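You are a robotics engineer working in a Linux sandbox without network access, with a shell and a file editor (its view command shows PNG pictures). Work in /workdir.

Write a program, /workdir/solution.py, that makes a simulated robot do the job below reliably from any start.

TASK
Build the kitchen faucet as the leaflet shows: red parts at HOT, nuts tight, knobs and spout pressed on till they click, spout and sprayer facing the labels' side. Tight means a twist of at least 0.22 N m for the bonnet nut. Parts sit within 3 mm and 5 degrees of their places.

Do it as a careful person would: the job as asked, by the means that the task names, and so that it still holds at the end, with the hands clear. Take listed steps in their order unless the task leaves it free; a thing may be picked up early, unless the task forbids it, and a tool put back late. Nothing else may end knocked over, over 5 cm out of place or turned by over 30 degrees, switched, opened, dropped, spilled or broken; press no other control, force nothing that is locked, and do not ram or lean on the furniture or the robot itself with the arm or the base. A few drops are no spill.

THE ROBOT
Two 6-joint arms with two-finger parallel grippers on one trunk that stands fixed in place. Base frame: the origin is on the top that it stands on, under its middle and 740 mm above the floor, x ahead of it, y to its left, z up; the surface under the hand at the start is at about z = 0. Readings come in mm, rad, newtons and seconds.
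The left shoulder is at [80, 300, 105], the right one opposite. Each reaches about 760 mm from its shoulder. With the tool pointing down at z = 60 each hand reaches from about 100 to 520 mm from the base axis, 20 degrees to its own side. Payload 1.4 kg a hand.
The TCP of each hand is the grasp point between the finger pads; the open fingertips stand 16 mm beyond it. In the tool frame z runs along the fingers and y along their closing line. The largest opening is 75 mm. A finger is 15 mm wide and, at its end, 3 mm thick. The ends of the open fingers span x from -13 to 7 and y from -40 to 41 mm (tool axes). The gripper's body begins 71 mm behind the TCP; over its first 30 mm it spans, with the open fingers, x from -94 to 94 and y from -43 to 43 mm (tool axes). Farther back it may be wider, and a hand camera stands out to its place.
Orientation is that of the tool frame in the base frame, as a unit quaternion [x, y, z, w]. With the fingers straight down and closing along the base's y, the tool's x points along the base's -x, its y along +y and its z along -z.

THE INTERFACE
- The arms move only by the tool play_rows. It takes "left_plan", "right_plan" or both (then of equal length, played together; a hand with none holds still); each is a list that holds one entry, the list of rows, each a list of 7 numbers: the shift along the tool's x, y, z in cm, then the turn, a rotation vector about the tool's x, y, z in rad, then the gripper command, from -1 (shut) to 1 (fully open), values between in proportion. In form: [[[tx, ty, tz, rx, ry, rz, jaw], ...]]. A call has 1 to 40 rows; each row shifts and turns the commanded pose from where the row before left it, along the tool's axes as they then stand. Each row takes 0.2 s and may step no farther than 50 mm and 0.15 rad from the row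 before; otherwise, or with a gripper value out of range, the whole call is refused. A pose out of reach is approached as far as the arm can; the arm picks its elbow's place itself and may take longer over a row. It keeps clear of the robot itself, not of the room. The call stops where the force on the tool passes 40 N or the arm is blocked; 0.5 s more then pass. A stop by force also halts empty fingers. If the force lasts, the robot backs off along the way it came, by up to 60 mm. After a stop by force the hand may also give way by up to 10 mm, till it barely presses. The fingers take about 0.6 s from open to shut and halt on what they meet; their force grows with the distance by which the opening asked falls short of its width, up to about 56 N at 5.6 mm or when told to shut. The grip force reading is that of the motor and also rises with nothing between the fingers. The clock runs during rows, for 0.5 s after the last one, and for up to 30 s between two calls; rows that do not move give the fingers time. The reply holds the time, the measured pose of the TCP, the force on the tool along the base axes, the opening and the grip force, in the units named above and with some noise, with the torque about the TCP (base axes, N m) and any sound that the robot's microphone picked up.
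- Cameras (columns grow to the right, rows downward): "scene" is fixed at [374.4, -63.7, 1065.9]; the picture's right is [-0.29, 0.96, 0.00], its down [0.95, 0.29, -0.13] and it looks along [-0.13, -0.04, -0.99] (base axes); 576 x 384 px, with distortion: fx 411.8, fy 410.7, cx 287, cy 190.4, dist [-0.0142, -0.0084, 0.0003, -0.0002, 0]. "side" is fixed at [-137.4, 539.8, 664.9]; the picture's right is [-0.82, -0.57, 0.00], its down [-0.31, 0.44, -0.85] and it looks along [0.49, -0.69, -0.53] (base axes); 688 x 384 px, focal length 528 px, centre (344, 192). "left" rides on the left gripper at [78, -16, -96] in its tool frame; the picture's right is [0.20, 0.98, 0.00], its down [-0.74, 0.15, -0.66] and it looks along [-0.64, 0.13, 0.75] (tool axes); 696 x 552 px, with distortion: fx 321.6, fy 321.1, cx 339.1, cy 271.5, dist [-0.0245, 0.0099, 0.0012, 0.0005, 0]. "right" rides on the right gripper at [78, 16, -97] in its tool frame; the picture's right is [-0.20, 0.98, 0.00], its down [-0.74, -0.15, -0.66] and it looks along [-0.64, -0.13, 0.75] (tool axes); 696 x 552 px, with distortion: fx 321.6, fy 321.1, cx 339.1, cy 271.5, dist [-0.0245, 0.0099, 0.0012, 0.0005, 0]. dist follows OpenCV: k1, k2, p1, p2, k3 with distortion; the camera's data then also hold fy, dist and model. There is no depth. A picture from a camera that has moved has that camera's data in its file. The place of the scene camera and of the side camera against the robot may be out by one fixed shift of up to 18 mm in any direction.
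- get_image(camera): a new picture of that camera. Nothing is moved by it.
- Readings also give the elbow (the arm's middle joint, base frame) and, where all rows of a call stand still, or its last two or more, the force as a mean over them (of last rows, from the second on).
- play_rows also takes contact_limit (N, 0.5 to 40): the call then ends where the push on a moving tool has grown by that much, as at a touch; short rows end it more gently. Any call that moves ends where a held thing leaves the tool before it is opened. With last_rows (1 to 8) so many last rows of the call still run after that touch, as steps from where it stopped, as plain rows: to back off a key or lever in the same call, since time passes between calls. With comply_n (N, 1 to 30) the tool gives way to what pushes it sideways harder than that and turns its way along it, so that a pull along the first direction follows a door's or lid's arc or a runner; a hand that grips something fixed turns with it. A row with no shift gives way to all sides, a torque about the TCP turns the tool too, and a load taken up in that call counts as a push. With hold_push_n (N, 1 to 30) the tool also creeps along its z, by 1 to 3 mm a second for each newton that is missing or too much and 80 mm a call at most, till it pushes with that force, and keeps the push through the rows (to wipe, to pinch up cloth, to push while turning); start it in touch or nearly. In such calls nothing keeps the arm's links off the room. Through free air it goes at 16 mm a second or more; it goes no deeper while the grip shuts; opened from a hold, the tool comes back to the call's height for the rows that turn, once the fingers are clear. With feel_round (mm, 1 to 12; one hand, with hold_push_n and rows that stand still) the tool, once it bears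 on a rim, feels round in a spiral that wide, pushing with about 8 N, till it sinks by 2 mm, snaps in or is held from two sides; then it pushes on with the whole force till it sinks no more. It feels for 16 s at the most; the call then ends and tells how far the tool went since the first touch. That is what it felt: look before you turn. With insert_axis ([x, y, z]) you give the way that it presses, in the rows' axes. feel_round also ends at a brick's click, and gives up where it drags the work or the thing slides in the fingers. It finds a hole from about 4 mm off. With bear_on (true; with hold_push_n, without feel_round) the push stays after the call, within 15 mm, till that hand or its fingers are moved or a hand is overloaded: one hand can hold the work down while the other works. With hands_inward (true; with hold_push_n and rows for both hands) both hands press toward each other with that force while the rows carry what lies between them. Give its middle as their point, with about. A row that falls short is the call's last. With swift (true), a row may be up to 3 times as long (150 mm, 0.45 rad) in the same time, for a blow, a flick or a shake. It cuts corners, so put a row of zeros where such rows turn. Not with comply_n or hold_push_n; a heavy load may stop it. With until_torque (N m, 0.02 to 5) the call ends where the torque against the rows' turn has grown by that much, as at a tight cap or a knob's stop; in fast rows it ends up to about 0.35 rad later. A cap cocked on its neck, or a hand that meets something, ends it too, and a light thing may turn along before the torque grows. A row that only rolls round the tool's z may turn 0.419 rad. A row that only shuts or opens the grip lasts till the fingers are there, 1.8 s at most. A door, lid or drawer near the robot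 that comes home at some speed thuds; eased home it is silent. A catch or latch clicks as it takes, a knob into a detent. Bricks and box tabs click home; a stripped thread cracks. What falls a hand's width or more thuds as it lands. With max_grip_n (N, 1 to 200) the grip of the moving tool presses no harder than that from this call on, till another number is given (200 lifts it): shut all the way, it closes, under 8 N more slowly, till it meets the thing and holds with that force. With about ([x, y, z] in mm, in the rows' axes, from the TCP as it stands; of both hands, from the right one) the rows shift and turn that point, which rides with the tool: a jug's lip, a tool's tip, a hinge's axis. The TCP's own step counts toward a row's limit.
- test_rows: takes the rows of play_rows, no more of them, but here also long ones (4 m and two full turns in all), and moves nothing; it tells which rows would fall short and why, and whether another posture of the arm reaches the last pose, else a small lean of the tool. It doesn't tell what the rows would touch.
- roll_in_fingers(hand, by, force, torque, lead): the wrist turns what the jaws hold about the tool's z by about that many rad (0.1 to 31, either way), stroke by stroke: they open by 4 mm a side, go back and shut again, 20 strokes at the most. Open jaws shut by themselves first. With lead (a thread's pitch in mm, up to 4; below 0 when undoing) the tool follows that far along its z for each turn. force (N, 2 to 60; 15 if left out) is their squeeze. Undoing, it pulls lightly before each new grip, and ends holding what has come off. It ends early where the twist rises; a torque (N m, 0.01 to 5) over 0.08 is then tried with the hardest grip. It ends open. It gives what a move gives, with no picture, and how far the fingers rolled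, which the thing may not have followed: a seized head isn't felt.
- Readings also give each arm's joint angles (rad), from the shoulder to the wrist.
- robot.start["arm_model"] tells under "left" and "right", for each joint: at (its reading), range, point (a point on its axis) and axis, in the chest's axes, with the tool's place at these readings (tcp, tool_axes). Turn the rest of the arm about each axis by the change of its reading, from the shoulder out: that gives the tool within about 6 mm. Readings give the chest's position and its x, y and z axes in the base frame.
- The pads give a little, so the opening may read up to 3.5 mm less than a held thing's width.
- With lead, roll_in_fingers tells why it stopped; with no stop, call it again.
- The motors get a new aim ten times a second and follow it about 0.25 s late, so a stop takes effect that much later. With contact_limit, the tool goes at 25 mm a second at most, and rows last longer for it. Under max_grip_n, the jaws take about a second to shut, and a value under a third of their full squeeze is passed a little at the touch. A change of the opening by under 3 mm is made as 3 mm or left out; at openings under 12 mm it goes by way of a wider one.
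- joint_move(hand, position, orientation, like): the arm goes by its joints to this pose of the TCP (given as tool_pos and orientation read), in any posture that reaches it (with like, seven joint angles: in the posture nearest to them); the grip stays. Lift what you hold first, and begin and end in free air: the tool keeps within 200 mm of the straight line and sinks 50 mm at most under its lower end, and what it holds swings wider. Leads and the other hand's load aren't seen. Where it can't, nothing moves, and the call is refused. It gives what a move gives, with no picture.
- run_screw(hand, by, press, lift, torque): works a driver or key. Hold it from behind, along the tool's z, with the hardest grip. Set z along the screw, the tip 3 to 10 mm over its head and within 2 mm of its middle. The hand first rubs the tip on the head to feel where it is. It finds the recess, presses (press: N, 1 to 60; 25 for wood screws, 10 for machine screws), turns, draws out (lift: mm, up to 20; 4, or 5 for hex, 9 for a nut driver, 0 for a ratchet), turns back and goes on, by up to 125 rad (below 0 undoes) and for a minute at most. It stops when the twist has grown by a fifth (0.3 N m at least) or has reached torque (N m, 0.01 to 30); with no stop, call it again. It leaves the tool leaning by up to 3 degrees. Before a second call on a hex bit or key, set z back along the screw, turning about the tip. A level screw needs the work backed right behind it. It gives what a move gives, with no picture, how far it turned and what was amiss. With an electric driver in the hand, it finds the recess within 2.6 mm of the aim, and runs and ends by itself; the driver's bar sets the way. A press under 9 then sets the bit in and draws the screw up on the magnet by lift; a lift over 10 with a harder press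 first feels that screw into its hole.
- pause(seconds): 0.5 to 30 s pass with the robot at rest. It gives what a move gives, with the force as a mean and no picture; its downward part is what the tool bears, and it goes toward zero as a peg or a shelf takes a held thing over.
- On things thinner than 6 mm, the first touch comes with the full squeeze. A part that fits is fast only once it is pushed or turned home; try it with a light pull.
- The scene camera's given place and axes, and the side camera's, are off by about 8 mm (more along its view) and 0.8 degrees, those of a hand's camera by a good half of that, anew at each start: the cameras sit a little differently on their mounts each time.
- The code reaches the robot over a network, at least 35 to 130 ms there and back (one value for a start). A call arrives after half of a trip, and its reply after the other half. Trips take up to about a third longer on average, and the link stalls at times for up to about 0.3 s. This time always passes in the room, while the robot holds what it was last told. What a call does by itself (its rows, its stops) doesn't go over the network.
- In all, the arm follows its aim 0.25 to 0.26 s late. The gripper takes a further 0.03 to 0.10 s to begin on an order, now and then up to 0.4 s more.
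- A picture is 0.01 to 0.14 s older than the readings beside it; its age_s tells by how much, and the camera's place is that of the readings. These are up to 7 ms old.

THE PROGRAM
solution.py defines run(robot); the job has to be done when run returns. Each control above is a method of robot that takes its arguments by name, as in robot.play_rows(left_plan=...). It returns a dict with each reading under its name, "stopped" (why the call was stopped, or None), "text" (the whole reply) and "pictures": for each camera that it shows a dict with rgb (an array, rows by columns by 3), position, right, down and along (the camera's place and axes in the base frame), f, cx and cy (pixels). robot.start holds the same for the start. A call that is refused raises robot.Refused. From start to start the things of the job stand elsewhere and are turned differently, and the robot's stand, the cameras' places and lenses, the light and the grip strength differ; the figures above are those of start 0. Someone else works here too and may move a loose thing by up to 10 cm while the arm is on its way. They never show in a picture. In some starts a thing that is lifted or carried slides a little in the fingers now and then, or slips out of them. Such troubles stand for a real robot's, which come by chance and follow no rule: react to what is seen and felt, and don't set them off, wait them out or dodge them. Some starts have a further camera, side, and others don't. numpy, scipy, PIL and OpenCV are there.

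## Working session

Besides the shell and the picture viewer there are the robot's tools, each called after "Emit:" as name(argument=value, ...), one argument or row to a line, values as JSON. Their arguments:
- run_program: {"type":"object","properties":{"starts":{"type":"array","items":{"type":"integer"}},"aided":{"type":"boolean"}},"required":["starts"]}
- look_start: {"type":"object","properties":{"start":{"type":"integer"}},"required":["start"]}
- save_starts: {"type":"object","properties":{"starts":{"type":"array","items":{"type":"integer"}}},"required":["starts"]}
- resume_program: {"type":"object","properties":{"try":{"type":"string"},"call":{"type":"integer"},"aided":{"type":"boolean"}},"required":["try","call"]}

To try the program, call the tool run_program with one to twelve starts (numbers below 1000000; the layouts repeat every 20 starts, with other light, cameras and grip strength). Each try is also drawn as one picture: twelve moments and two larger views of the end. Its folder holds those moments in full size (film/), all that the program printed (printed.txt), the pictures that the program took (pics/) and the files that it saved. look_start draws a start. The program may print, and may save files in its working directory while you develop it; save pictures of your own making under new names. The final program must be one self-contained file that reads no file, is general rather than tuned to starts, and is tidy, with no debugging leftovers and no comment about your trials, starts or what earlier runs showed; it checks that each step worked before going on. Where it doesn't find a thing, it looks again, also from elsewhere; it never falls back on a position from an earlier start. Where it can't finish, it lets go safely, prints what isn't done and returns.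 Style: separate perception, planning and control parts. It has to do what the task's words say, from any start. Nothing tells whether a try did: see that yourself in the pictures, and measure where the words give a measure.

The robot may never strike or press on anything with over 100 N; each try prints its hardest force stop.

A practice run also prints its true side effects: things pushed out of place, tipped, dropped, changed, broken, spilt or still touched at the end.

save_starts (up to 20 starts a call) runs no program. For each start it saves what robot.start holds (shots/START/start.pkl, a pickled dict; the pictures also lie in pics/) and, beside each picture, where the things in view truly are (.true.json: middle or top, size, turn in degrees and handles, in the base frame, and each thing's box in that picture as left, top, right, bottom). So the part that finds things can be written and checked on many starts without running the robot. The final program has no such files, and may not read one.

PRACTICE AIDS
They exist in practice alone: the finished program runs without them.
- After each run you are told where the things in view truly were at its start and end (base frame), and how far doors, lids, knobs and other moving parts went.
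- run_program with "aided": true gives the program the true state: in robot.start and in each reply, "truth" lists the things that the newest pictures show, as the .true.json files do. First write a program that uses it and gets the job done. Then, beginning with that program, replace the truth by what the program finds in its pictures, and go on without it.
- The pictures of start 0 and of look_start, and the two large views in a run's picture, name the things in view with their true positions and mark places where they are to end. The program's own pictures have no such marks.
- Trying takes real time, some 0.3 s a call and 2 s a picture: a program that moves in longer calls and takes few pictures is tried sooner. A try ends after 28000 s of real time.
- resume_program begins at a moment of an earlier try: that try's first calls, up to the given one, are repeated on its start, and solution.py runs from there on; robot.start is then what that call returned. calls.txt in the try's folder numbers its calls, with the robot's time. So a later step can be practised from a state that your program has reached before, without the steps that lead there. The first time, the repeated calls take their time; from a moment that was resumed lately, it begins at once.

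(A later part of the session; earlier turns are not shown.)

Emit:
run_program(
  starts=[415,414,419,406],
)

```text
start 415: the program ran to its end; ended at 973 s after 509 calls; force stops 0; side effects: none; picture: runs/040_start415/film.png
truly, at the start (base frame, mm): deck plate middle [428.0, -89.0, 13.0], turned -90.0 degrees; red cartridge middle [170.0, -229.0, 27.0], turned -54.0 degrees; blue cartridge middle [139.0, -62.0, 27.0], turned -158.0 degrees; spout ring middle [207.0, -331.0, 8.0], turned -70.0 degrees; side sprayer middle [344.0, -447.0, 60.0], turned 136.0 degrees; bonnet nut middle [214.0, -45.0, 6.0], turned -2.0 degrees; red knob middle [394.0, 107.0, 19.0], turned 172.0 degrees; bonnet nut middle [119.0, 109.0, 6.0], turned -130.0 degrees; blue knob middle [502.0, 206.0, 19.0], turned -161.0 degrees; spout middle [390.0, -329.0, 101.0], turned -180.0 degrees; panel cover middle [295.0, 345.0, 30.0], turned -180.0 degrees; cover rest middle [295.0, 345.0, 9.0], turned -90.0 degrees; parts holder middle [335.0, -390.0, 15.0], turned -90.0 degrees; panel leaflet middle [564.0, 620.0, 133.0], turned -90.0 degrees; faucet leaflet middle [564.0, -125.0, 133.0], turned -90.0 degrees
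truly, at the end (base frame, mm): deck plate middle [325.0, -94.0, 58.0], turned -90.0 degrees; red cartridge middle [325.0, 7.0, 80.0], turned -90.0 degrees; blue cartridge middle [325.0, -196.0, 80.0], turned 87.0 degrees; spout ring middle [207.0, -331.0, 8.0], turned -70.0 degrees; side sprayer middle [209.0, -142.0, 60.0], turned 89.0 degrees; bonnet nut middle [325.0, -197.0, 77.0], turned 51.0 degrees; red knob middle [394.0, 107.0, 19.0], turned 172.0 degrees; bonnet nut middle [119.0, 109.0, 6.0], turned -130.0 degrees; blue knob middle [502.0, 206.0, 19.0], turned -161.0 degrees; spout middle [329.0, -389.0, 101.0], turned -90.0 degrees; panel cover middle [295.0, 345.0, 30.0], turned -180.0 degrees; cover rest middle [295.0, 345.0, 9.0], turned -90.0 degrees; parts holder middle [334.0, -390.0, 15.0], turned -90.0 degrees
0.0:0.02 -0.0:0.09 -0.2:0.12 -0.4:0.15 -1.0:0.18 -1.4:0.28 -1.8:0.34 -2.4:0.36 -3.0:0.37 -3.5:0.39 -3.8:0.42 -4.2:0.49 -4.9:0.53 again side sprayer: the side sprayer can't be set down as it is held | again side sprayer: the side sprayer can't be set down as it is held | again side sprayer: the side sprayer can't be set down as it is held | again side sprayer: the side sprayer can't be set down as it is held | again side sprayer: stopped in row 1 (right hand): the held thing left the tool; the commanded pose is now the | seat deck plate: the deck plate is stuck, or slid in the fingers

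start 414: the program ran to its end; ended at 1344 s after 678 calls; force stops 0; side effects: none; picture: runs/040_start414/film.png
truly, at the start (base frame, mm): deck plate middle [202.0, -81.0, 13.0], turned 96.0 degrees; red cartridge middle [208.0, 164.0, 27.0], turned 141.0 degrees; blue cartridge middle [475.0, 159.0, 27.0], turned -141.0 degrees; spout ring middle [278.0, -278.0, 8.0], turned -160.0 degrees; side sprayer middle [299.0, -439.0, 60.0], turned 179.0 degrees; bonnet nut middle [92.0, 44.0, 6.0], turned 43.0 degrees; red knob middle [390.0, 81.0, 19.0], turned 132.0 degrees; bonnet nut middle [266.0, 120.0, 6.0], turned -112.0 degrees; blue knob middle [411.0, 188.0, 19.0], turned 89.0 degrees; spout middle [410.0, -301.0, 101.0], turned -179.0 degrees; panel cover middle [345.0, 345.0, 30.0], turned -180.0 degrees; cover rest middle [345.0, 345.0, 9.0], turned -90.0 degrees; parts holder middle [356.0, -363.0, 15.0], turned -89.0 degrees; faucet leaflet middle [614.0, -125.0, 133.0], turned -90.0 degrees; panel leaflet middle [614.0, 620.0, 133.0], turned -90.0 degrees
truly, at the end (base frame, mm): deck plate middle [375.0, -94.0, 58.0], turned 90.0 degrees; red cartridge middle [375.0, 6.0, 80.0], turned 90.0 degrees; blue cartridge middle [375.0, -197.0, 80.0], turned -93.0 degrees; spout ring middle [278.0, -278.0, 8.0], turned -160.0 degrees; side sprayer middle [301.0, -380.0, 66.0], turned 8.0 degrees; bonnet nut middle [375.0, -197.0, 77.0], turned 4.0 degrees; red knob middle [390.0, 81.0, 19.0], turned 132.0 degrees; bonnet nut middle [266.0, 120.0, 6.0], turned -112.0 degrees; blue knob middle [411.0, 188.0, 19.0], turned 89.0 degrees; spout middle [353.0, -332.0, 99.0], turned -115.0 degrees; parts holder middle [355.0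, -367.0, 15.0], turned -82.0 degrees; panel cover middle [345.0, 345.0, 30.0], turned -180.0 degrees
0.0:-0.02 -0.2:0.02 -0.3:0.14 -0.5:0.14 -0.9:0.24 -1.1:0.29 -1.8:0.31 -2.4:0.28 -3.2:0.28 -3.8:0.26 -4.7:0.24 -5.8:0.17 -6.5:0.27 again spout: the spout is not where it was | again spout: the spout is not where it was | seat bonnet nut: stopped in row 4 (right hand): the held thing left the tool; the commanded pose is now the me

start 419: the program ran to its end; ended at 987 s after 488 calls; force stops 0; side effects: none; picture: runs/040_start419/film.png
truly, at the start (base frame, mm): deck plate middle [271.0, -187.0, 13.0], turned -96.0 degrees; red cartridge middle [156.0, -175.0, 27.0], turned -41.0 degrees; blue cartridge middle [175.0, -54.0, 27.0], turned 123.0 degrees; spout ring middle [151.0, -301.0, 8.0], turned 90.0 degrees; side sprayer middle [178.0, -443.0, 66.0], turned -55.0 degrees; bonnet nut middle [171.0, 19.0, 6.0], turned -28.0 degrees; red knob middle [423.0, -21.0, 19.0], turned -102.0 degrees; bonnet nut middle [165.0, 99.0, 6.0], turned 177.0 degrees; blue knob middle [538.0, 32.0, 19.0], turned 58.0 degrees; spout middle [308.0, -431.0, 101.0], turned 155.0 degrees; panel cover middle [345.0, 245.0, 30.0], turned -180.0 degrees; cover rest middle [345.0, 245.0, 9.0], turned -90.0 degrees; faucet leaflet middle [571.0, -295.0, 133.0], turned -93.0 degrees; parts holder middle [232.0, -463.0, 15.0], turned -115.0 degrees; panel leaflet middle [614.0, 520.0, 133.0], turned -90.0 degrees
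truly, at the end (base frame, mm): deck plate middle [374.0, -196.0, 58.0], turned -90.0 degrees; red cartridge middle [375.0, -93.0, 80.0], turned -88.0 degrees; blue cartridge middle [375.0, -296.0, 80.0], turned 86.0 degrees; spout ring middle [151.0, -301.0, 8.0], turned 90.0 degrees; side sprayer middle [177.0, -440.0, 66.0], turned -90.0 degrees; bonnet nut middle [375.0, -297.0, 77.0], turned 6.0 degrees; red knob middle [423.0, -21.0, 19.0], turned -102.0 degrees; bonnet nut middle [165.0, 99.0, 6.0], turned 177.0 degrees; blue knob middle [538.0, 32.0, 19.0], turned 58.0 degrees; spout middle [261.0, -429.0, 100.0], turned -160.0 degrees; parts holder middle [232.0, -463.0, 15.0], turned -115.0 degrees
-0.0:0.08 0.0:0.13 -0.0:0.21 -0.1:0.19 -0.6:0.30 -1.0:0.31 -1.6:0.33 -2.3:0.37 -2.6:0.38 -3.2:0.39 -3.7:0.44 -4.3:0.43 -4.9:0.45 again spout: the spout has left the fingers | again spout: stopped in row 1 (right hand): the held thing left the tool; the commanded pose is now the measur | again side sprayer: the fingers met something at the side sprayer

start 406: the program ran to its end; ended at 642 s after 335 calls; force stops 0; side effects: none; picture: runs/040_start406/film.png
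truly, at the start (base frame, mm): deck plate middle [255.0, -90.0, 13.0], turned -91.0 degrees; red cartridge middle [136.0, -14.0, 27.0], turned 162.0 degrees; blue cartridge middle [312.0, -138.0, 27.0], turned 3.0 degrees; spout ring middle [156.0, -229.0, 8.0], turned 108.0 degrees; side sprayer middle [271.0, -384.0, 66.0], turned -12.0 degrees; bonnet nut middle [277.0, 113.0, 6.0], turned 63.0 degrees; red knob middle [350.0, 92.0, 19.0], turned -63.0 degrees; bonnet nut middle [359.0, 214.0, 6.0], turned 15.0 degrees; blue knob middle [438.0, 207.0, 19.0], turned -39.0 degrees; spout middle [359.0, -287.0, 101.0], turned -162.0 degrees; panel cover middle [345.0, 345.0, 30.0], turned -180.0 degrees; cover rest middle [345.0, 345.0, 9.0], turned -90.0 degrees; faucet leaflet middle [569.0, -179.0, 133.0], turned -96.0 degrees; parts holder middle [325.0, -362.0, 15.0], turned -72.0 degrees; panel leaflet middle [614.0, 620.0, 133.0], turned -90.0 degrees
truly, at the end (base frame, mm): deck plate middle [375.0, -95.0, 58.0], turned -90.0 degrees; red cartridge middle [375.0, 6.0, 80.0], turned -93.0 degrees; blue cartridge middle [375.0, -197.0, 80.0], turned -93.0 degrees; spout ring middle [156.0, -229.0, 8.0], turned 108.0 degrees; side sprayer middle [269.0, -379.0, 66.0], turned -34.0 degrees; bonnet nut middle [375.0, -197.0, 77.0], turned -15.0 degrees; red knob middle [350.0, 92.0, 19.0], turned -63.0 degrees; bonnet nut middle [359.0, 214.0, 6.0], turned 15.0 degrees; blue knob middle [438.0, 207.0, 19.0], turned -39.0 degrees; spout middle [317.0, -327.0, 101.0], turned -104.0 degrees; parts holder middle [325.0, -359.0, 15.0], turned -73.0 degrees; panel cover middle [345.0, 345.0, 30.0], turned -180.0 degrees
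0.0:0.01 -0.2:0.08 -0.1:0.09 -0.3:0.19 -0.5:0.23 -1.0:0.33 -1.5:0.36 -2.2:0.35 -2.7:0.35 -3.5:0.36 -4.5:0.31 -5.4:0.32 -5.7:0.29
```

```bash
cd /workdir && wc -l src/*.py && ls runs | tail -20
```

```text
    16 src/00_head.py
   118 src/10_geometry.py
   200 src/15_solids.py
    70 src/20_kit.py
   171 src/22_arm_model.py
   110 src/30_view.py
   146 src/32_belief.py
   292 src/34_world.py
   328 src/36_find.py
   175 src/45_parts.py
   260 src/50_plan.py
   179 src/60_arm.py
   515 src/70_job.py
  2580 total
035_start219
036_start113
036_start315
037_start316
037_start317
037_start318
038_start411
038_start414
038_start415
038_start416
038_start418
038_start419
039_start406
039_start414
039_start415
039_start419
040_start406
040_start414
040_start415
040_start419
```

```bash
cd /workdir && cat src/70_job.py
```

```text
# ======================================================================================
# Control: looking, taking and setting down
# ======================================================================================

class Placing:
    """A held part and the pose on a parent that it is to reach."""

    def __init__(self, world, part, parent, goal):
        self.world, self.part, self.parent, self.goal = world, part, parent, goal

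    def offset(self, unknowns=None):
        """Where the part is, seen from its goal."""
        return (inverse(self.world.frame(self.parent, unknowns) @ self.goal) @ self.world.frame(self.part, unknowns))[:3, 3]

    def tool(self, height, aside=np.zeros(3), turned=np.eye(4)):
        """The tool's pose that has the part so high over its goal."""
        return pose(aside + height * UP) @ self.world.frame(self.parent) @ self.goal @ turned @ inverse(self.world.seat(self.part))

    def search(self):
        """Places to try, beside the goal: a camera is least sure along its line of sight."""
        ahead = unit((self.world.frame(self.part) - self.world.camera(self.world.postures[self.part.parent]))[:3, 3] * [1, 1, 0])
        pattern = np.array([(0, 0), (0, 0), (1, 0), (-1, 0), (0, 1), (0, -1), (2, 0), (-2, 0)])
        return 1.8 * pattern @ [ahead, np.cross(UP, ahead)]

    def entered(self):
        """Whether the part has come to rest in its seat. That, or a rest on the rim, says more about where it is."""
        offset, entry = self.offset(), self.part.entry
        if np.linalg.norm(offset[:2]) > 8:
            return False
        inside = offset[2] < max(entry - 6, entry / 2)
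        if inside:
            self.world.belief.learn(lambda x: self.offset(x)[:2], np.zeros(2), 0.5)
        elif offset[2] < entry + 6:
            self.world.belief.learn(lambda x: self.offset(x)[2:], np.array([entry]), 0.5)
        return inside

    def rocking(self, size, rise=0.0):
        """Poses of the tool that rock the part about its axis and a little across it, rising by so much."""
        angles, reach = np.linspace(0, 2 * np.pi, 10 + 8 * size), np.linalg.norm(self.part.points[:, :2], axis=1).max()
        turns = size * np.c_[0.01 * np.sin(2 * angles), 0.01 * np.sin(3 * angles), 1.5 / reach * np.sin(angles)]
        heights = self.offset()[2] + np.linspace(0, rise, len(turns))
        return [self.tool(height, turned=spin(*vector)) for height, vector in zip(heights, turns)]


class Handler:
    """Moves parts with whichever arm suits, one arm at a time."""
    HOLD_DOUBT = np.array([1.2, 0.5, 1.2, 1.2 * DEG, 2 * DEG, 1.5 * DEG])

    def __init__(self, robot, kit):
        self.world, self.kit = World(robot.start), kit
        self.arms = {hand: Arm(robot, self.world, hand) for hand in HANDS}
        self.finder, self.planner = Finder(self.world, kit), Planner(self.world)
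        self.surveys, self.stale, self.seated, self.origins, self.holder_failed = 0, True, set(), {}, False

    def travel(self, arm, goal, opening=None):
        opening = arm.opening if opening is None else opening
        postures, rooms = zip(*Space(self.world, arm.hand).route(goal, max(arm.gap(), opening)))
        if min(rooms) < -6:
            raise Mishap("there is no free way")
        arm.opening = opening
        arm.follow(postures, [np.clip(15 + room, 15, 45) for room in rooms])

    def park(self, hand):
        if np.abs(self.world.joints(hand) - parked(hand)).max() > 0.1:
            self.travel(self.arms[hand], parked(hand), None if self.world.held_by(hand) else FULL_GAP)

    def use(self, hand):
        self.park(OTHER[hand])
        return self.arms[hand]

    def survey(self, part):
        """Looks over the whole table with both hands' cameras, and closely at a part if that is in doubt."""
        views, first = [], self.surveys == 0
        for hand in sorted(HANDS, key=lambda hand: np.abs(self.world.joints(hand) - parked(hand)).max() < 0.1):
            arm, postures, pictures = self.arms[hand], survey_postures(hand, self.surveys), []
            if first:
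                arm.follow(raised(hand, self.world.joints(hand), (80, 160, 230)))
            else:
                self.travel(arm, postures[0], FULL_GAP)
            for posture in postures:
                arm.follow([posture])
                pictures.append(arm.picture())
            if first:
                self.world.measure_mount(hand, pictures)
            views += [self.world.view(hand, picture) for picture in pictures]
        self.finder.take_stock(views)
        self.surveys, self.stale = self.surveys + 1, False
        if part in self.finder.doubted:
            self.inspect(part, views)

    def inspect(self, part, views):
        """Looks at a part that may have fallen from one side after another, until two searches agree."""
        world, finder, eyes = self.world, self.finder, []
        for _ in range(5):
            frame = world.frame(part) if part in world.things else pose(finder.last[part][:3, 3] * [1, 1, 0])
            choice = self.planner.viewing(carry(frame, part.shape.middle), 70 + part.shape.radius, eyes)
            if not np.isfinite(choice.cost):
                break
            arm = self.use(choice.hand)
            self.travel(arm, arm.readings_for(choice.goal), FULL_GAP)
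            finder.lose(part)
            views.append(self.watch(arm))
            eyes.append(views[-1].camera[:3, 3])
            found = finder.find(part, views)
            finder.map_clutter(views)
            if found and len(eyes) > 1 and part.lies_alike(frame, world.frame(part)):
                finder.doubted.remove(part)
                return
        raise Mishap(f"how the {part.name} lies is not clear")

    def watch(self, arm, focus=None):
        """Takes a picture and measures what is held, what is near the hand, and the thing of interest."""
        world, view, held = self.world, arm.look(), self.world.held_by(arm.hand)
        if held:
            self.check_hold(arm, view, held)
        for thing in sorted(world.things, key=lambda thing: (thing is not self.kit.body, thing.parent is None)):
            near = thing.shape.distance(carry(inverse(world.frame(thing)), arm.pose()[None, :3, 3]), 200)[0] < 170
            if near and thing not in (held, focus) and world.sight(view, thing) > 0.2:
                loose = thing.parent is None and thing is not self.kit.body
                if loose:
                    world.belief.loosen(thing, doubt(1, 0, 0, 1))
                fit = world.measure(view, thing)
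                self.stale |= loose and fit.share > 0.6 and fit.support < 0.35
        if focus:
            spreads = (doubt(0.3, 0.5, 0.3, 2), doubt(2, 4, 2, 10)) if focus.parent else (doubt(2, 0, 0, 2), doubt(12, 0.5, 0.5, 15))
            if not self.refit(view, focus, spreads) and focus not in self.seated and world.sight(view, focus) > 0.15:
                self.finder.doubted.add(focus)
                raise Mishap(f"the {focus.name} is not where it was")
        return view

    def refit(self, view, thing, spreads):
        """Measures a thing that may have moved; tells whether it was found."""
        found = self.world.follow(view, thing, spreads)
        keyed = thing in self.kit.keyed and (thing.parent in HANDS or thing.parent is None and upright(self.world.frame(thing)))
        if found and keyed and self.world.better_yaw(view, thing):
            self.world.follow(view, thing, [spreads[0] + doubt(0, 0, 0, 3)])
        return found

    def check_hold(self, arm, view, part):
        """Measures how a part sits in the fingers: it may have slid, or swung about their closing line."""
        if not arm.holds(part):
            raise Mishap(f"the {part.name} has left the fingers")
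        wide = self.HOLD_DOUBT * [4, 1, 4, 1, 3, 2]
        if not self.refit(view, part, (self.HOLD_DOUBT / 2, wide, wide * [2, 1, 2, 2, 1.5, 1.5])):
            hold = self.world.seat(part)
            frames = [spin(y=angle) @ hold for angle in np.arange(-48, 49, 12) * DEG]
            if not locate(self.world, part, [Guesses(frames, wide)], [view], Finder.LEAST, arm.hand):
                self.world.put(part, hold, self.HOLD_DOUBT, arm.hand)

    def over(self, arm, part, tool):
        """Postures that lead straight up from a pose of the tool until the fingers are clear of a part."""
        top = carry(self.world.frame(part), part.points)[:, 2].max()
        height = max(top + 18 - carry(tool, FINGER_TIP)[2], 30)
        return raised(arm.hand, arm.readings_for(tool), np.linspace(0, height, int(height / 30) + 2)[1:])

    def reach(self, part, plan, place=None):
        """Brings the open jaws round a part as a plan chooses; the plan is made anew after each look from above."""
        def target():
            return (place() if place else self.world.frame(part)) @ choice.grip.tool @ shift(y=choice.grip.aside)

        def turn_from(tool):
            return np.linalg.norm(difference(target(), tool)[3:])

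        choice = plan()
        for number in range(4):
            if not np.isfinite(choice.cost):
                break
            arm = self.use(choice.hand)
            self.travel(arm, self.over(arm, part, target())[-1], part.opening)
            self.watch(arm, part)
            before, choice = target(), plan()
            if not np.isfinite(choice.cost) or choice.hand != arm.hand or (number < 2 and turn_from(before) > 35 * DEG):
                continue
            way = self.over(arm, part, target())
            self.travel(arm, way[-1])
            for joints in way[-2::-1]:
                arm.line(self.world.tool(Posture(arm.hand, joints)))
            hover, before = self.world.tool(Posture(arm.hand, way[0])) @ inverse(target()), target()
            arm.settle(hover @ target(), 1.5)
            self.watch(arm, part)
            if turn_from(before) > 15 * DEG:
                choice = plan()
                continue
            arm.settle(hover @ target(), 1.2)
            self.planner.shunned.append((arm.hand, part, target()))
            if arm.feel_to(target()) > 5:
                raise Mishap(f"the fingers met something at the {part.name}")
            return arm, choice
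        raise Mishap(f"no hand gets at the {part.name}")

    def close_on(self, arm, part, grip, force=200.0):
        arm.set_opening(0, force)
        if abs(arm.gap() - part.width - grip.wider) > 4:
            raise Mishap(f"the jaws missed the {part.name}")

    def take(self, part, plan):
        """Grips a part; from then on it rides with the hand."""
        arm, choice = self.reach(part, plan)
        self.close_on(arm, part, choice.grip)
        hold = inverse(arm.pose()) @ self.world.frame(part)
        self.world.put(part, shift(y=-(hold @ choice.grip.tool)[1, 3]) @ hold, self.HOLD_DOUBT, arm.hand)
        return arm, choice

    def lift(self, arm, part, parent):
        """Lifts a part that stood on a parent; from under an edge it is first drawn out. Tells whether it came."""
        way, hold = np.zeros(3) if parent else Space(self.world, arm.hand).way_out(part), self.world.seat(part)
        stood = pose(way) @ self.world.frame(part)
        height = part.rise if upright(stood) and stood[2, 3] < 5 else max(part.rise, part.clear)
        if way.any() and not arm.drag(way):
            return False
        arm.borne = part.weight
        arm.line(shift(z=height) @ stood @ inverse(hold), 6.0)
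        self.watch(arm)
        moved, tip = inverse(hold) @ self.world.seat(part), carry(inverse(hold), FINGER_TIP)
        slid = np.linalg.norm(carry(moved @ spin(z=-heading(moved)), tip) - tip) > 6
        if slid:
            arm.feel_to(stood @ inverse(hold))
        return not slid

    def draw_out(self, arm, part):
        """Rocks a part up out of its hole; the light holder comes along while it cants. Tells whether it came alone."""
        world, holder = self.world, self.kit.holder
        placing = Placing(world, part, None, pose(world.frame(part)[:3, 3]) @ spin(z=heading(world.frame(part))))
        stood, arm.borne = holder in world.things and world.frame(holder), part.weight
        if stood is not False:
            self.origins[part] = inverse(stood) @ placing.goal
        for size in (2, 3, 4):
            for rise in (8, 14):
                arm.trace(placing.rocking(size, rise))
            arm.line(placing.tool(part.clear + 4), 6.0)
            view = self.watch(arm)
            if stood is False or not self.refit(view, holder, (doubt(3, 0.3, 0.3, 3), doubt(6, 18, 3, 6))):
                return True
            risen = carry(world.frame(holder), holder.points)[:, 2].min() > 6 or tilt(world.frame(holder)) > 6 * DEG
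            if not risen:
                return True
            arm.feel_to(placing.tool(0))
            world.put(holder, stood, doubt(4, 0.1, 0.1, 4))
        return False

    def pick_up(self, part, goals):
        """Takes a part in a grip that suits some goals, and lifts it clear of where it stood."""
        parent = part.parent
        arm, _ = self.take(part, lambda: self.planner.carrying(part, goals))
        in_hole = not part.stands and tilt(self.world.frame(part)) < 40 * DEG
        if not (self.draw_out(arm, part) if in_hole else self.lift(arm, part, parent)):
            self.let_go(arm, part, self.world.frame(part))
            raise Mishap(f"the {part.name} is stuck, or slid in the fingers")
        return arm

    def set_down(self, arm, part, goals):
        """Lowers the held part into the handiest of some goals; gives its pose there."""
        hold = self.world.seat(part)
        costs = self.planner.placing_costs(arm.hand, part, inverse(hold)[None], goals)[0]
        if not np.isfinite(costs).any():
            raise Mishap(f"the {part.name} can't be set down as it is held")
        goal, lean = np.unravel_index(costs.argmin(), costs.shape)
        placing = Placing(self.world, part, goals.parent, goals.frames[goal] @ inverse(hold) @ LEANS[lean] @ hold)
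        self.travel(arm, raised(arm.hand, arm.readings_for(placing.tool(part.clear)), (0, 16))[-1])
        self.watch(arm)
        arm.line(placing.tool(part.clear if goals.parent else 10))
        if not (self.insert(arm, placing) if goals.parent else arm.feel_to(placing.tool(-2), 3.5) < 9):
            arm.line(placing.tool(part.clear))
            raise Mishap(f"the {part.name} does not go into its place")
        return self.world.frame(goals.parent) @ goals.frames[goal]

    def insert(self, arm, placing):
        """Lines a part up by sight and lowers it; where it lands on the rim it is lifted and tried again nearby."""
        hover = placing.part.entry + 6
        for number, aside in enumerate(placing.search()):
            arm.line(placing.tool(hover, aside))
            for tolerance in (0.7,) if number else (1.5, 0.7):
                arm.settle(placing.tool(hover, aside), tolerance)
                self.watch(arm)
            arm.settle(placing.tool(hover, aside), 0.7)
            if np.linalg.norm(difference(arm.pose(), placing.tool(hover, aside)) * [1, 1, 0.3, 100, 100, 100]) > 8:
                break
            for size in range(4):
                if size:
                    arm.trace(placing.rocking(size), -5 * UP, until_torque=0.25)
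                arm.feel_to(placing.tool(-2, aside * (size == 0)), 3.5)
                self.watch(arm)
                if not placing.entered():
                    break
                if placing.offset()[2] < 2.4:
                    return True
        return False

    def let_go(self, arm, part, frame, parent=None):
        """Leaves the held part where it should now be on a parent, and looks at it as the fingers draw clear."""
        arm.borne = 0.0
        arm.bear_down(0.0)
        self.world.put(part, frame, doubt(1, 1.5, 1, 3) if parent else doubt(2, 0.3, 0.3, 3), parent)
        arm.set_opening(max(part.parting, arm.gap() + 8))
        centres, radii = gripper_balls(arm.hand, round(arm.opening))
        rising = inverse(self.world.frame(part)) @ np.array([shift(z=height) for height in range(10, 90, 8)]) @ arm.pose()
        if not part.stands and (part.shape.distance(carry(rising, centres), 40) - radii).min() < 0:
            arm.line(arm.pose() @ shift(z=-35), 10.0)
        way = self.over(arm, part, arm.pose())
        for number, joints in enumerate(way):
            arm.line(self.world.tool(Posture(arm.hand, joints)), 10.0)
            if number == 0:
                self.watch(arm, part)

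    def put_away(self, arm, part):
        """Gives the held part a safe place: a free hole of the holder if it needs one, or a free spot of the table."""
        holes, self.holder_failed = [] if part.stands or self.holder_failed else self.finder.holes(), True
        goals = self.planner.holder_places(part, self.kit.holder, holes, self.origins) if holes else self.planner.resting_places(part)
        frame = self.set_down(arm, part, goals)
        self.holder_failed = False
        self.let_go(arm, part, frame)

    def back_off(self, arm):
        """After a mishap: opens an empty hand a little, and lifts it straight out of wherever it is."""
        arm.borne = 0.0
        arm.bear_down(0.0)
        if arm.opening == 0:
            arm.set_opening(min(arm.gap() + 12, FULL_GAP))
        for joints in raised(arm.hand, self.world.joints(arm.hand), (20, 45)) if arm.pose()[2, 3] < 280 else ():
            arm.line(self.world.tool(Posture(arm.hand, joints)), 10.0)


def swung(axis, tool, angle, pace):
    """Poses that turn a tool about the z of a frame, by at most pace rad each."""
    angles = np.linspace(0, angle, int(np.ceil(abs(angle) / pace)) + 1)[1:]
    return [axis @ spin(z=yaw) @ inverse(axis) @ tool for yaw in angles]


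# ======================================================================================
# The job
# ======================================================================================

class Builder(Handler):
    """Goes through the leaflet's steps, checking each, and trying it again where it failed."""
    SNUG, TIGHT, TRIES = 0.15, 0.35, 8

    def __init__(self, robot):
        super().__init__(robot, Kit())
        self.depths = {}

    def offset(self, part):
        """How far a part is off its seat: across and up in mm, leaning and turned in rad."""
        error = inverse(self.world.frame(self.kit.body) @ part.seat) @ self.world.frame(part)
        yaw = wrap(heading(error), part.symmetry) if part.symmetry else 0.0
        return np.linalg.norm(error[:2, 3]), error[2, 3] + self.depths.get(part, 0.0), tilt(error), yaw

    def home(self, part):
        """The pose on the body that a part has if it sits right, turned as it is now."""
        yaw = heading(inverse(self.world.frame(self.kit.body)) @ self.world.frame(part))
        return part.seat @ shift(z=-self.depths.get(part, 0.0)) @ spin(z=yaw)

    def leave(self, arm, part):
        """Lets go of a part on its seat and checks that it sits right; from then on it serves as a landmark."""
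        self.let_go(arm, part, self.home(part), self.kit.body)
        across, up, lean, _ = self.offset(part)
        if across > 3 or abs(up) > 3.5 or lean > 5 * DEG:
            raise Mishap(f"the {part.name} does not sit right")
        self.world.put(part, self.home(part), doubt(0.4, 1, 0.5, 1.5), self.kit.body)
        self.seated.add(part)

    def seat(self, part):
        """Brings a part onto its seat; by way of the table if no hand can do that at once."""
        if part in self.depths:
            return
        goals = Goals(self.kit.body, part.seat @ part.turns)
        if not part.stands:
            goals = Goals(self.kit.body, part.seat @ np.array([spin(z=yaw) for yaw in YAWS]), (YAWS > 0) + 0.3 * np.abs(wrap(YAWS)))
        self.relay(part, goals)
        arm = self.pick_up(part, goals)
        arm.snapped = False
        self.set_down(arm, part, goals)
        if arm.snapped:
            self.depths[part] = self.kit.SNAP_TRAVEL
        self.leave(arm, part)

    def relay(self, part, goals):
        """Moves a part, or turns it over, on the table where that eases its way to the goals."""
        for _ in range(3):
            direct, fallen = self.planner.carrying(part, goals).cost, not upright(self.world.frame(part))
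            if direct < 5:
                return
            stopovers = self.planner.stopovers(part, goals)
            if not len(stopovers.frames) or self.planner.carrying(part, stopovers).cost + 1 >= direct:
                return
            arm = self.pick_up(part, stopovers)
            self.let_go(arm, part, self.set_down(arm, part, stopovers))
            if not fallen:
                return
            self.finder.doubted.add(part)
            self.survey(part)

    def face(self, part):
        """Swivels a seated part until it faces the labels' side."""
        for _ in range(6):
            if abs(self.offset(part)[3]) < 2.5 * DEG:
                return
            arm, choice = self.take(part, lambda: self.planner.turning(part, self.world.frame(part), -self.offset(part)[3]))
            arm.trace(swung(self.world.frame(part), arm.pose(), choice.goal, 0.08))
            self.leave(arm, part)
        raise Mishap(f"the {part.name} does not face the labels' side")

    def tighten(self, nut):
        """Screws a nut down, stroke by stroke: quickly in a light grip until it is snug, then slowly in a hard one."""
        def axis():
            return self.world.frame(self.kit.body) @ nut.seat @ shift(z=1.5 - self.kit.NUT_TRAVEL)

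        def go_back():
            arm.bear_down(0.0)
            arm.set_opening(nut.opening)
            turned = wrap(heading(inverse(axis()) @ arm.pose() @ inverse(start) @ axis()) - choice.goal / 2) + choice.goal / 2
            arm.trace(swung(axis(), start, turned, 0.13)[-2::-1] + [start])
            return abs(turned)

        self.world.belief.loosen(nut, doubt(0, 2, 0, 0))
        arm, choice = self.reach(nut, lambda: self.planner.turning(nut, axis(), -210 * DEG), axis)
        start, total, tight = axis() @ choice.grip.tool, 0.0, False
        while total < 12 * np.pi and not tight:
            self.close_on(arm, nut, choice.grip, 25.0)
            snug = not arm.trace(swung(axis(), start, choice.goal, 0.11), -1.5 * UP, until_torque=self.SNUG)
            total += max(go_back(), 0.5)
            if snug:
                self.close_on(arm, nut, choice.grip)
                tight = not arm.trace(swung(axis(), start, max(choice.goal, -0.9), 0.025), -1.5 * UP, until_torque=self.TIGHT)
                total += go_back()
        self.depths[nut] = self.kit.NUT_TRAVEL
        self.leave(arm, nut)
        if not tight:
            raise Mishap("a bonnet nut does not get tight")

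    def press(self, part):
        """Presses a seated part down, harder and harder, until it clicks."""
        if part in self.depths:
            return
        arm, _ = self.take(part, lambda: self.planner.pressing(part))
        arm.snapped, start = False, arm.pose()
        for lift in (0, 6):
            if lift and not arm.snapped:
                arm.line(shift(z=lift) @ start, 3.0, 8 * UP)
                arm.line(start, 3.0)
            for push in np.linspace(0, PRESS, 6)[1:]:
                if not arm.snapped:
                    arm.bear_down(push)
            arm.bear_down(0.0)
        if arm.snapped:
            self.depths[part] = self.kit.SNAP_TRAVEL
        self.leave(arm, part)
        if part not in self.depths:
            raise Mishap(f"the {part.name} does not click")

    def steps(self):
        kit = self.kit
        return ([(self.seat, part) for part in (kit.plate, *kit.cartridges)]
                + [(step, nut) for nut in kit.nuts for step in (self.seat, self.tighten)]
                + [(step, part) for part in kit.knobs for step in (self.seat, self.press)]
                + [(self.seat, kit.ring), (self.seat, kit.spout), (self.face, kit.spout), (self.press, kit.spout),
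                   (self.face, kit.spout), (self.seat, kit.sprayer), (self.face, kit.sprayer)])

    def recover(self):
        """Frees the hands after a mishap, without dropping what they hold."""
        for arm in self.arms.values():
            part = self.world.held_by(arm.hand)
            if part and part in self.seated:
                self.let_go(arm, part, self.home(part), self.kit.body)
            elif part and arm.holds(part):
                self.put_away(arm, part)
            else:
                if part:
                    self.finder.lose(part)
                    self.finder.doubted.add(part)
                self.stale |= arm.pose()[2, 3] < 280
                self.back_off(arm)

    def attempt(self, step, part):
        """Does one step; after a mishap it frees the hands, looks round anew if need be, and tries again."""
        for number in range(self.TRIES):
            try:
                if number:
                    self.recover()
                if self.stale or part not in self.world.things or part in self.finder.doubted:
                    self.survey(part)
                for thing in (self.kit.body, part):
                    if thing not in self.world.things:
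                        self.stale = True
                        raise Mishap(f"the {thing.name} is not to be seen")
                step(part)
                self.planner.shunned.clear()
                return True
            except Mishap as mishap:
                print(f"{step.__name__} {part.name}: {mishap}")
        return False

    def clear_away(self):
        """Frees the hands and parks them."""
        for _ in range(self.TRIES):
            try:
                if any(self.world.held_by(hand) for hand in HANDS):
                    self.recover()
                for hand in HANDS:
                    self.park(hand)
                return
            except Mishap as mishap:
                print(f"parking: {mishap}")

    def build(self):
        steps = self.steps()
        while steps and self.attempt(*steps[0]):
            steps.pop(0)
        self.clear_away()
        print("Not done: " + ", ".join(f"{step.__name__} {part.name}" for step, part in steps) if steps else "The faucet is built.")


def run(robot):
    Builder(robot).build()
```

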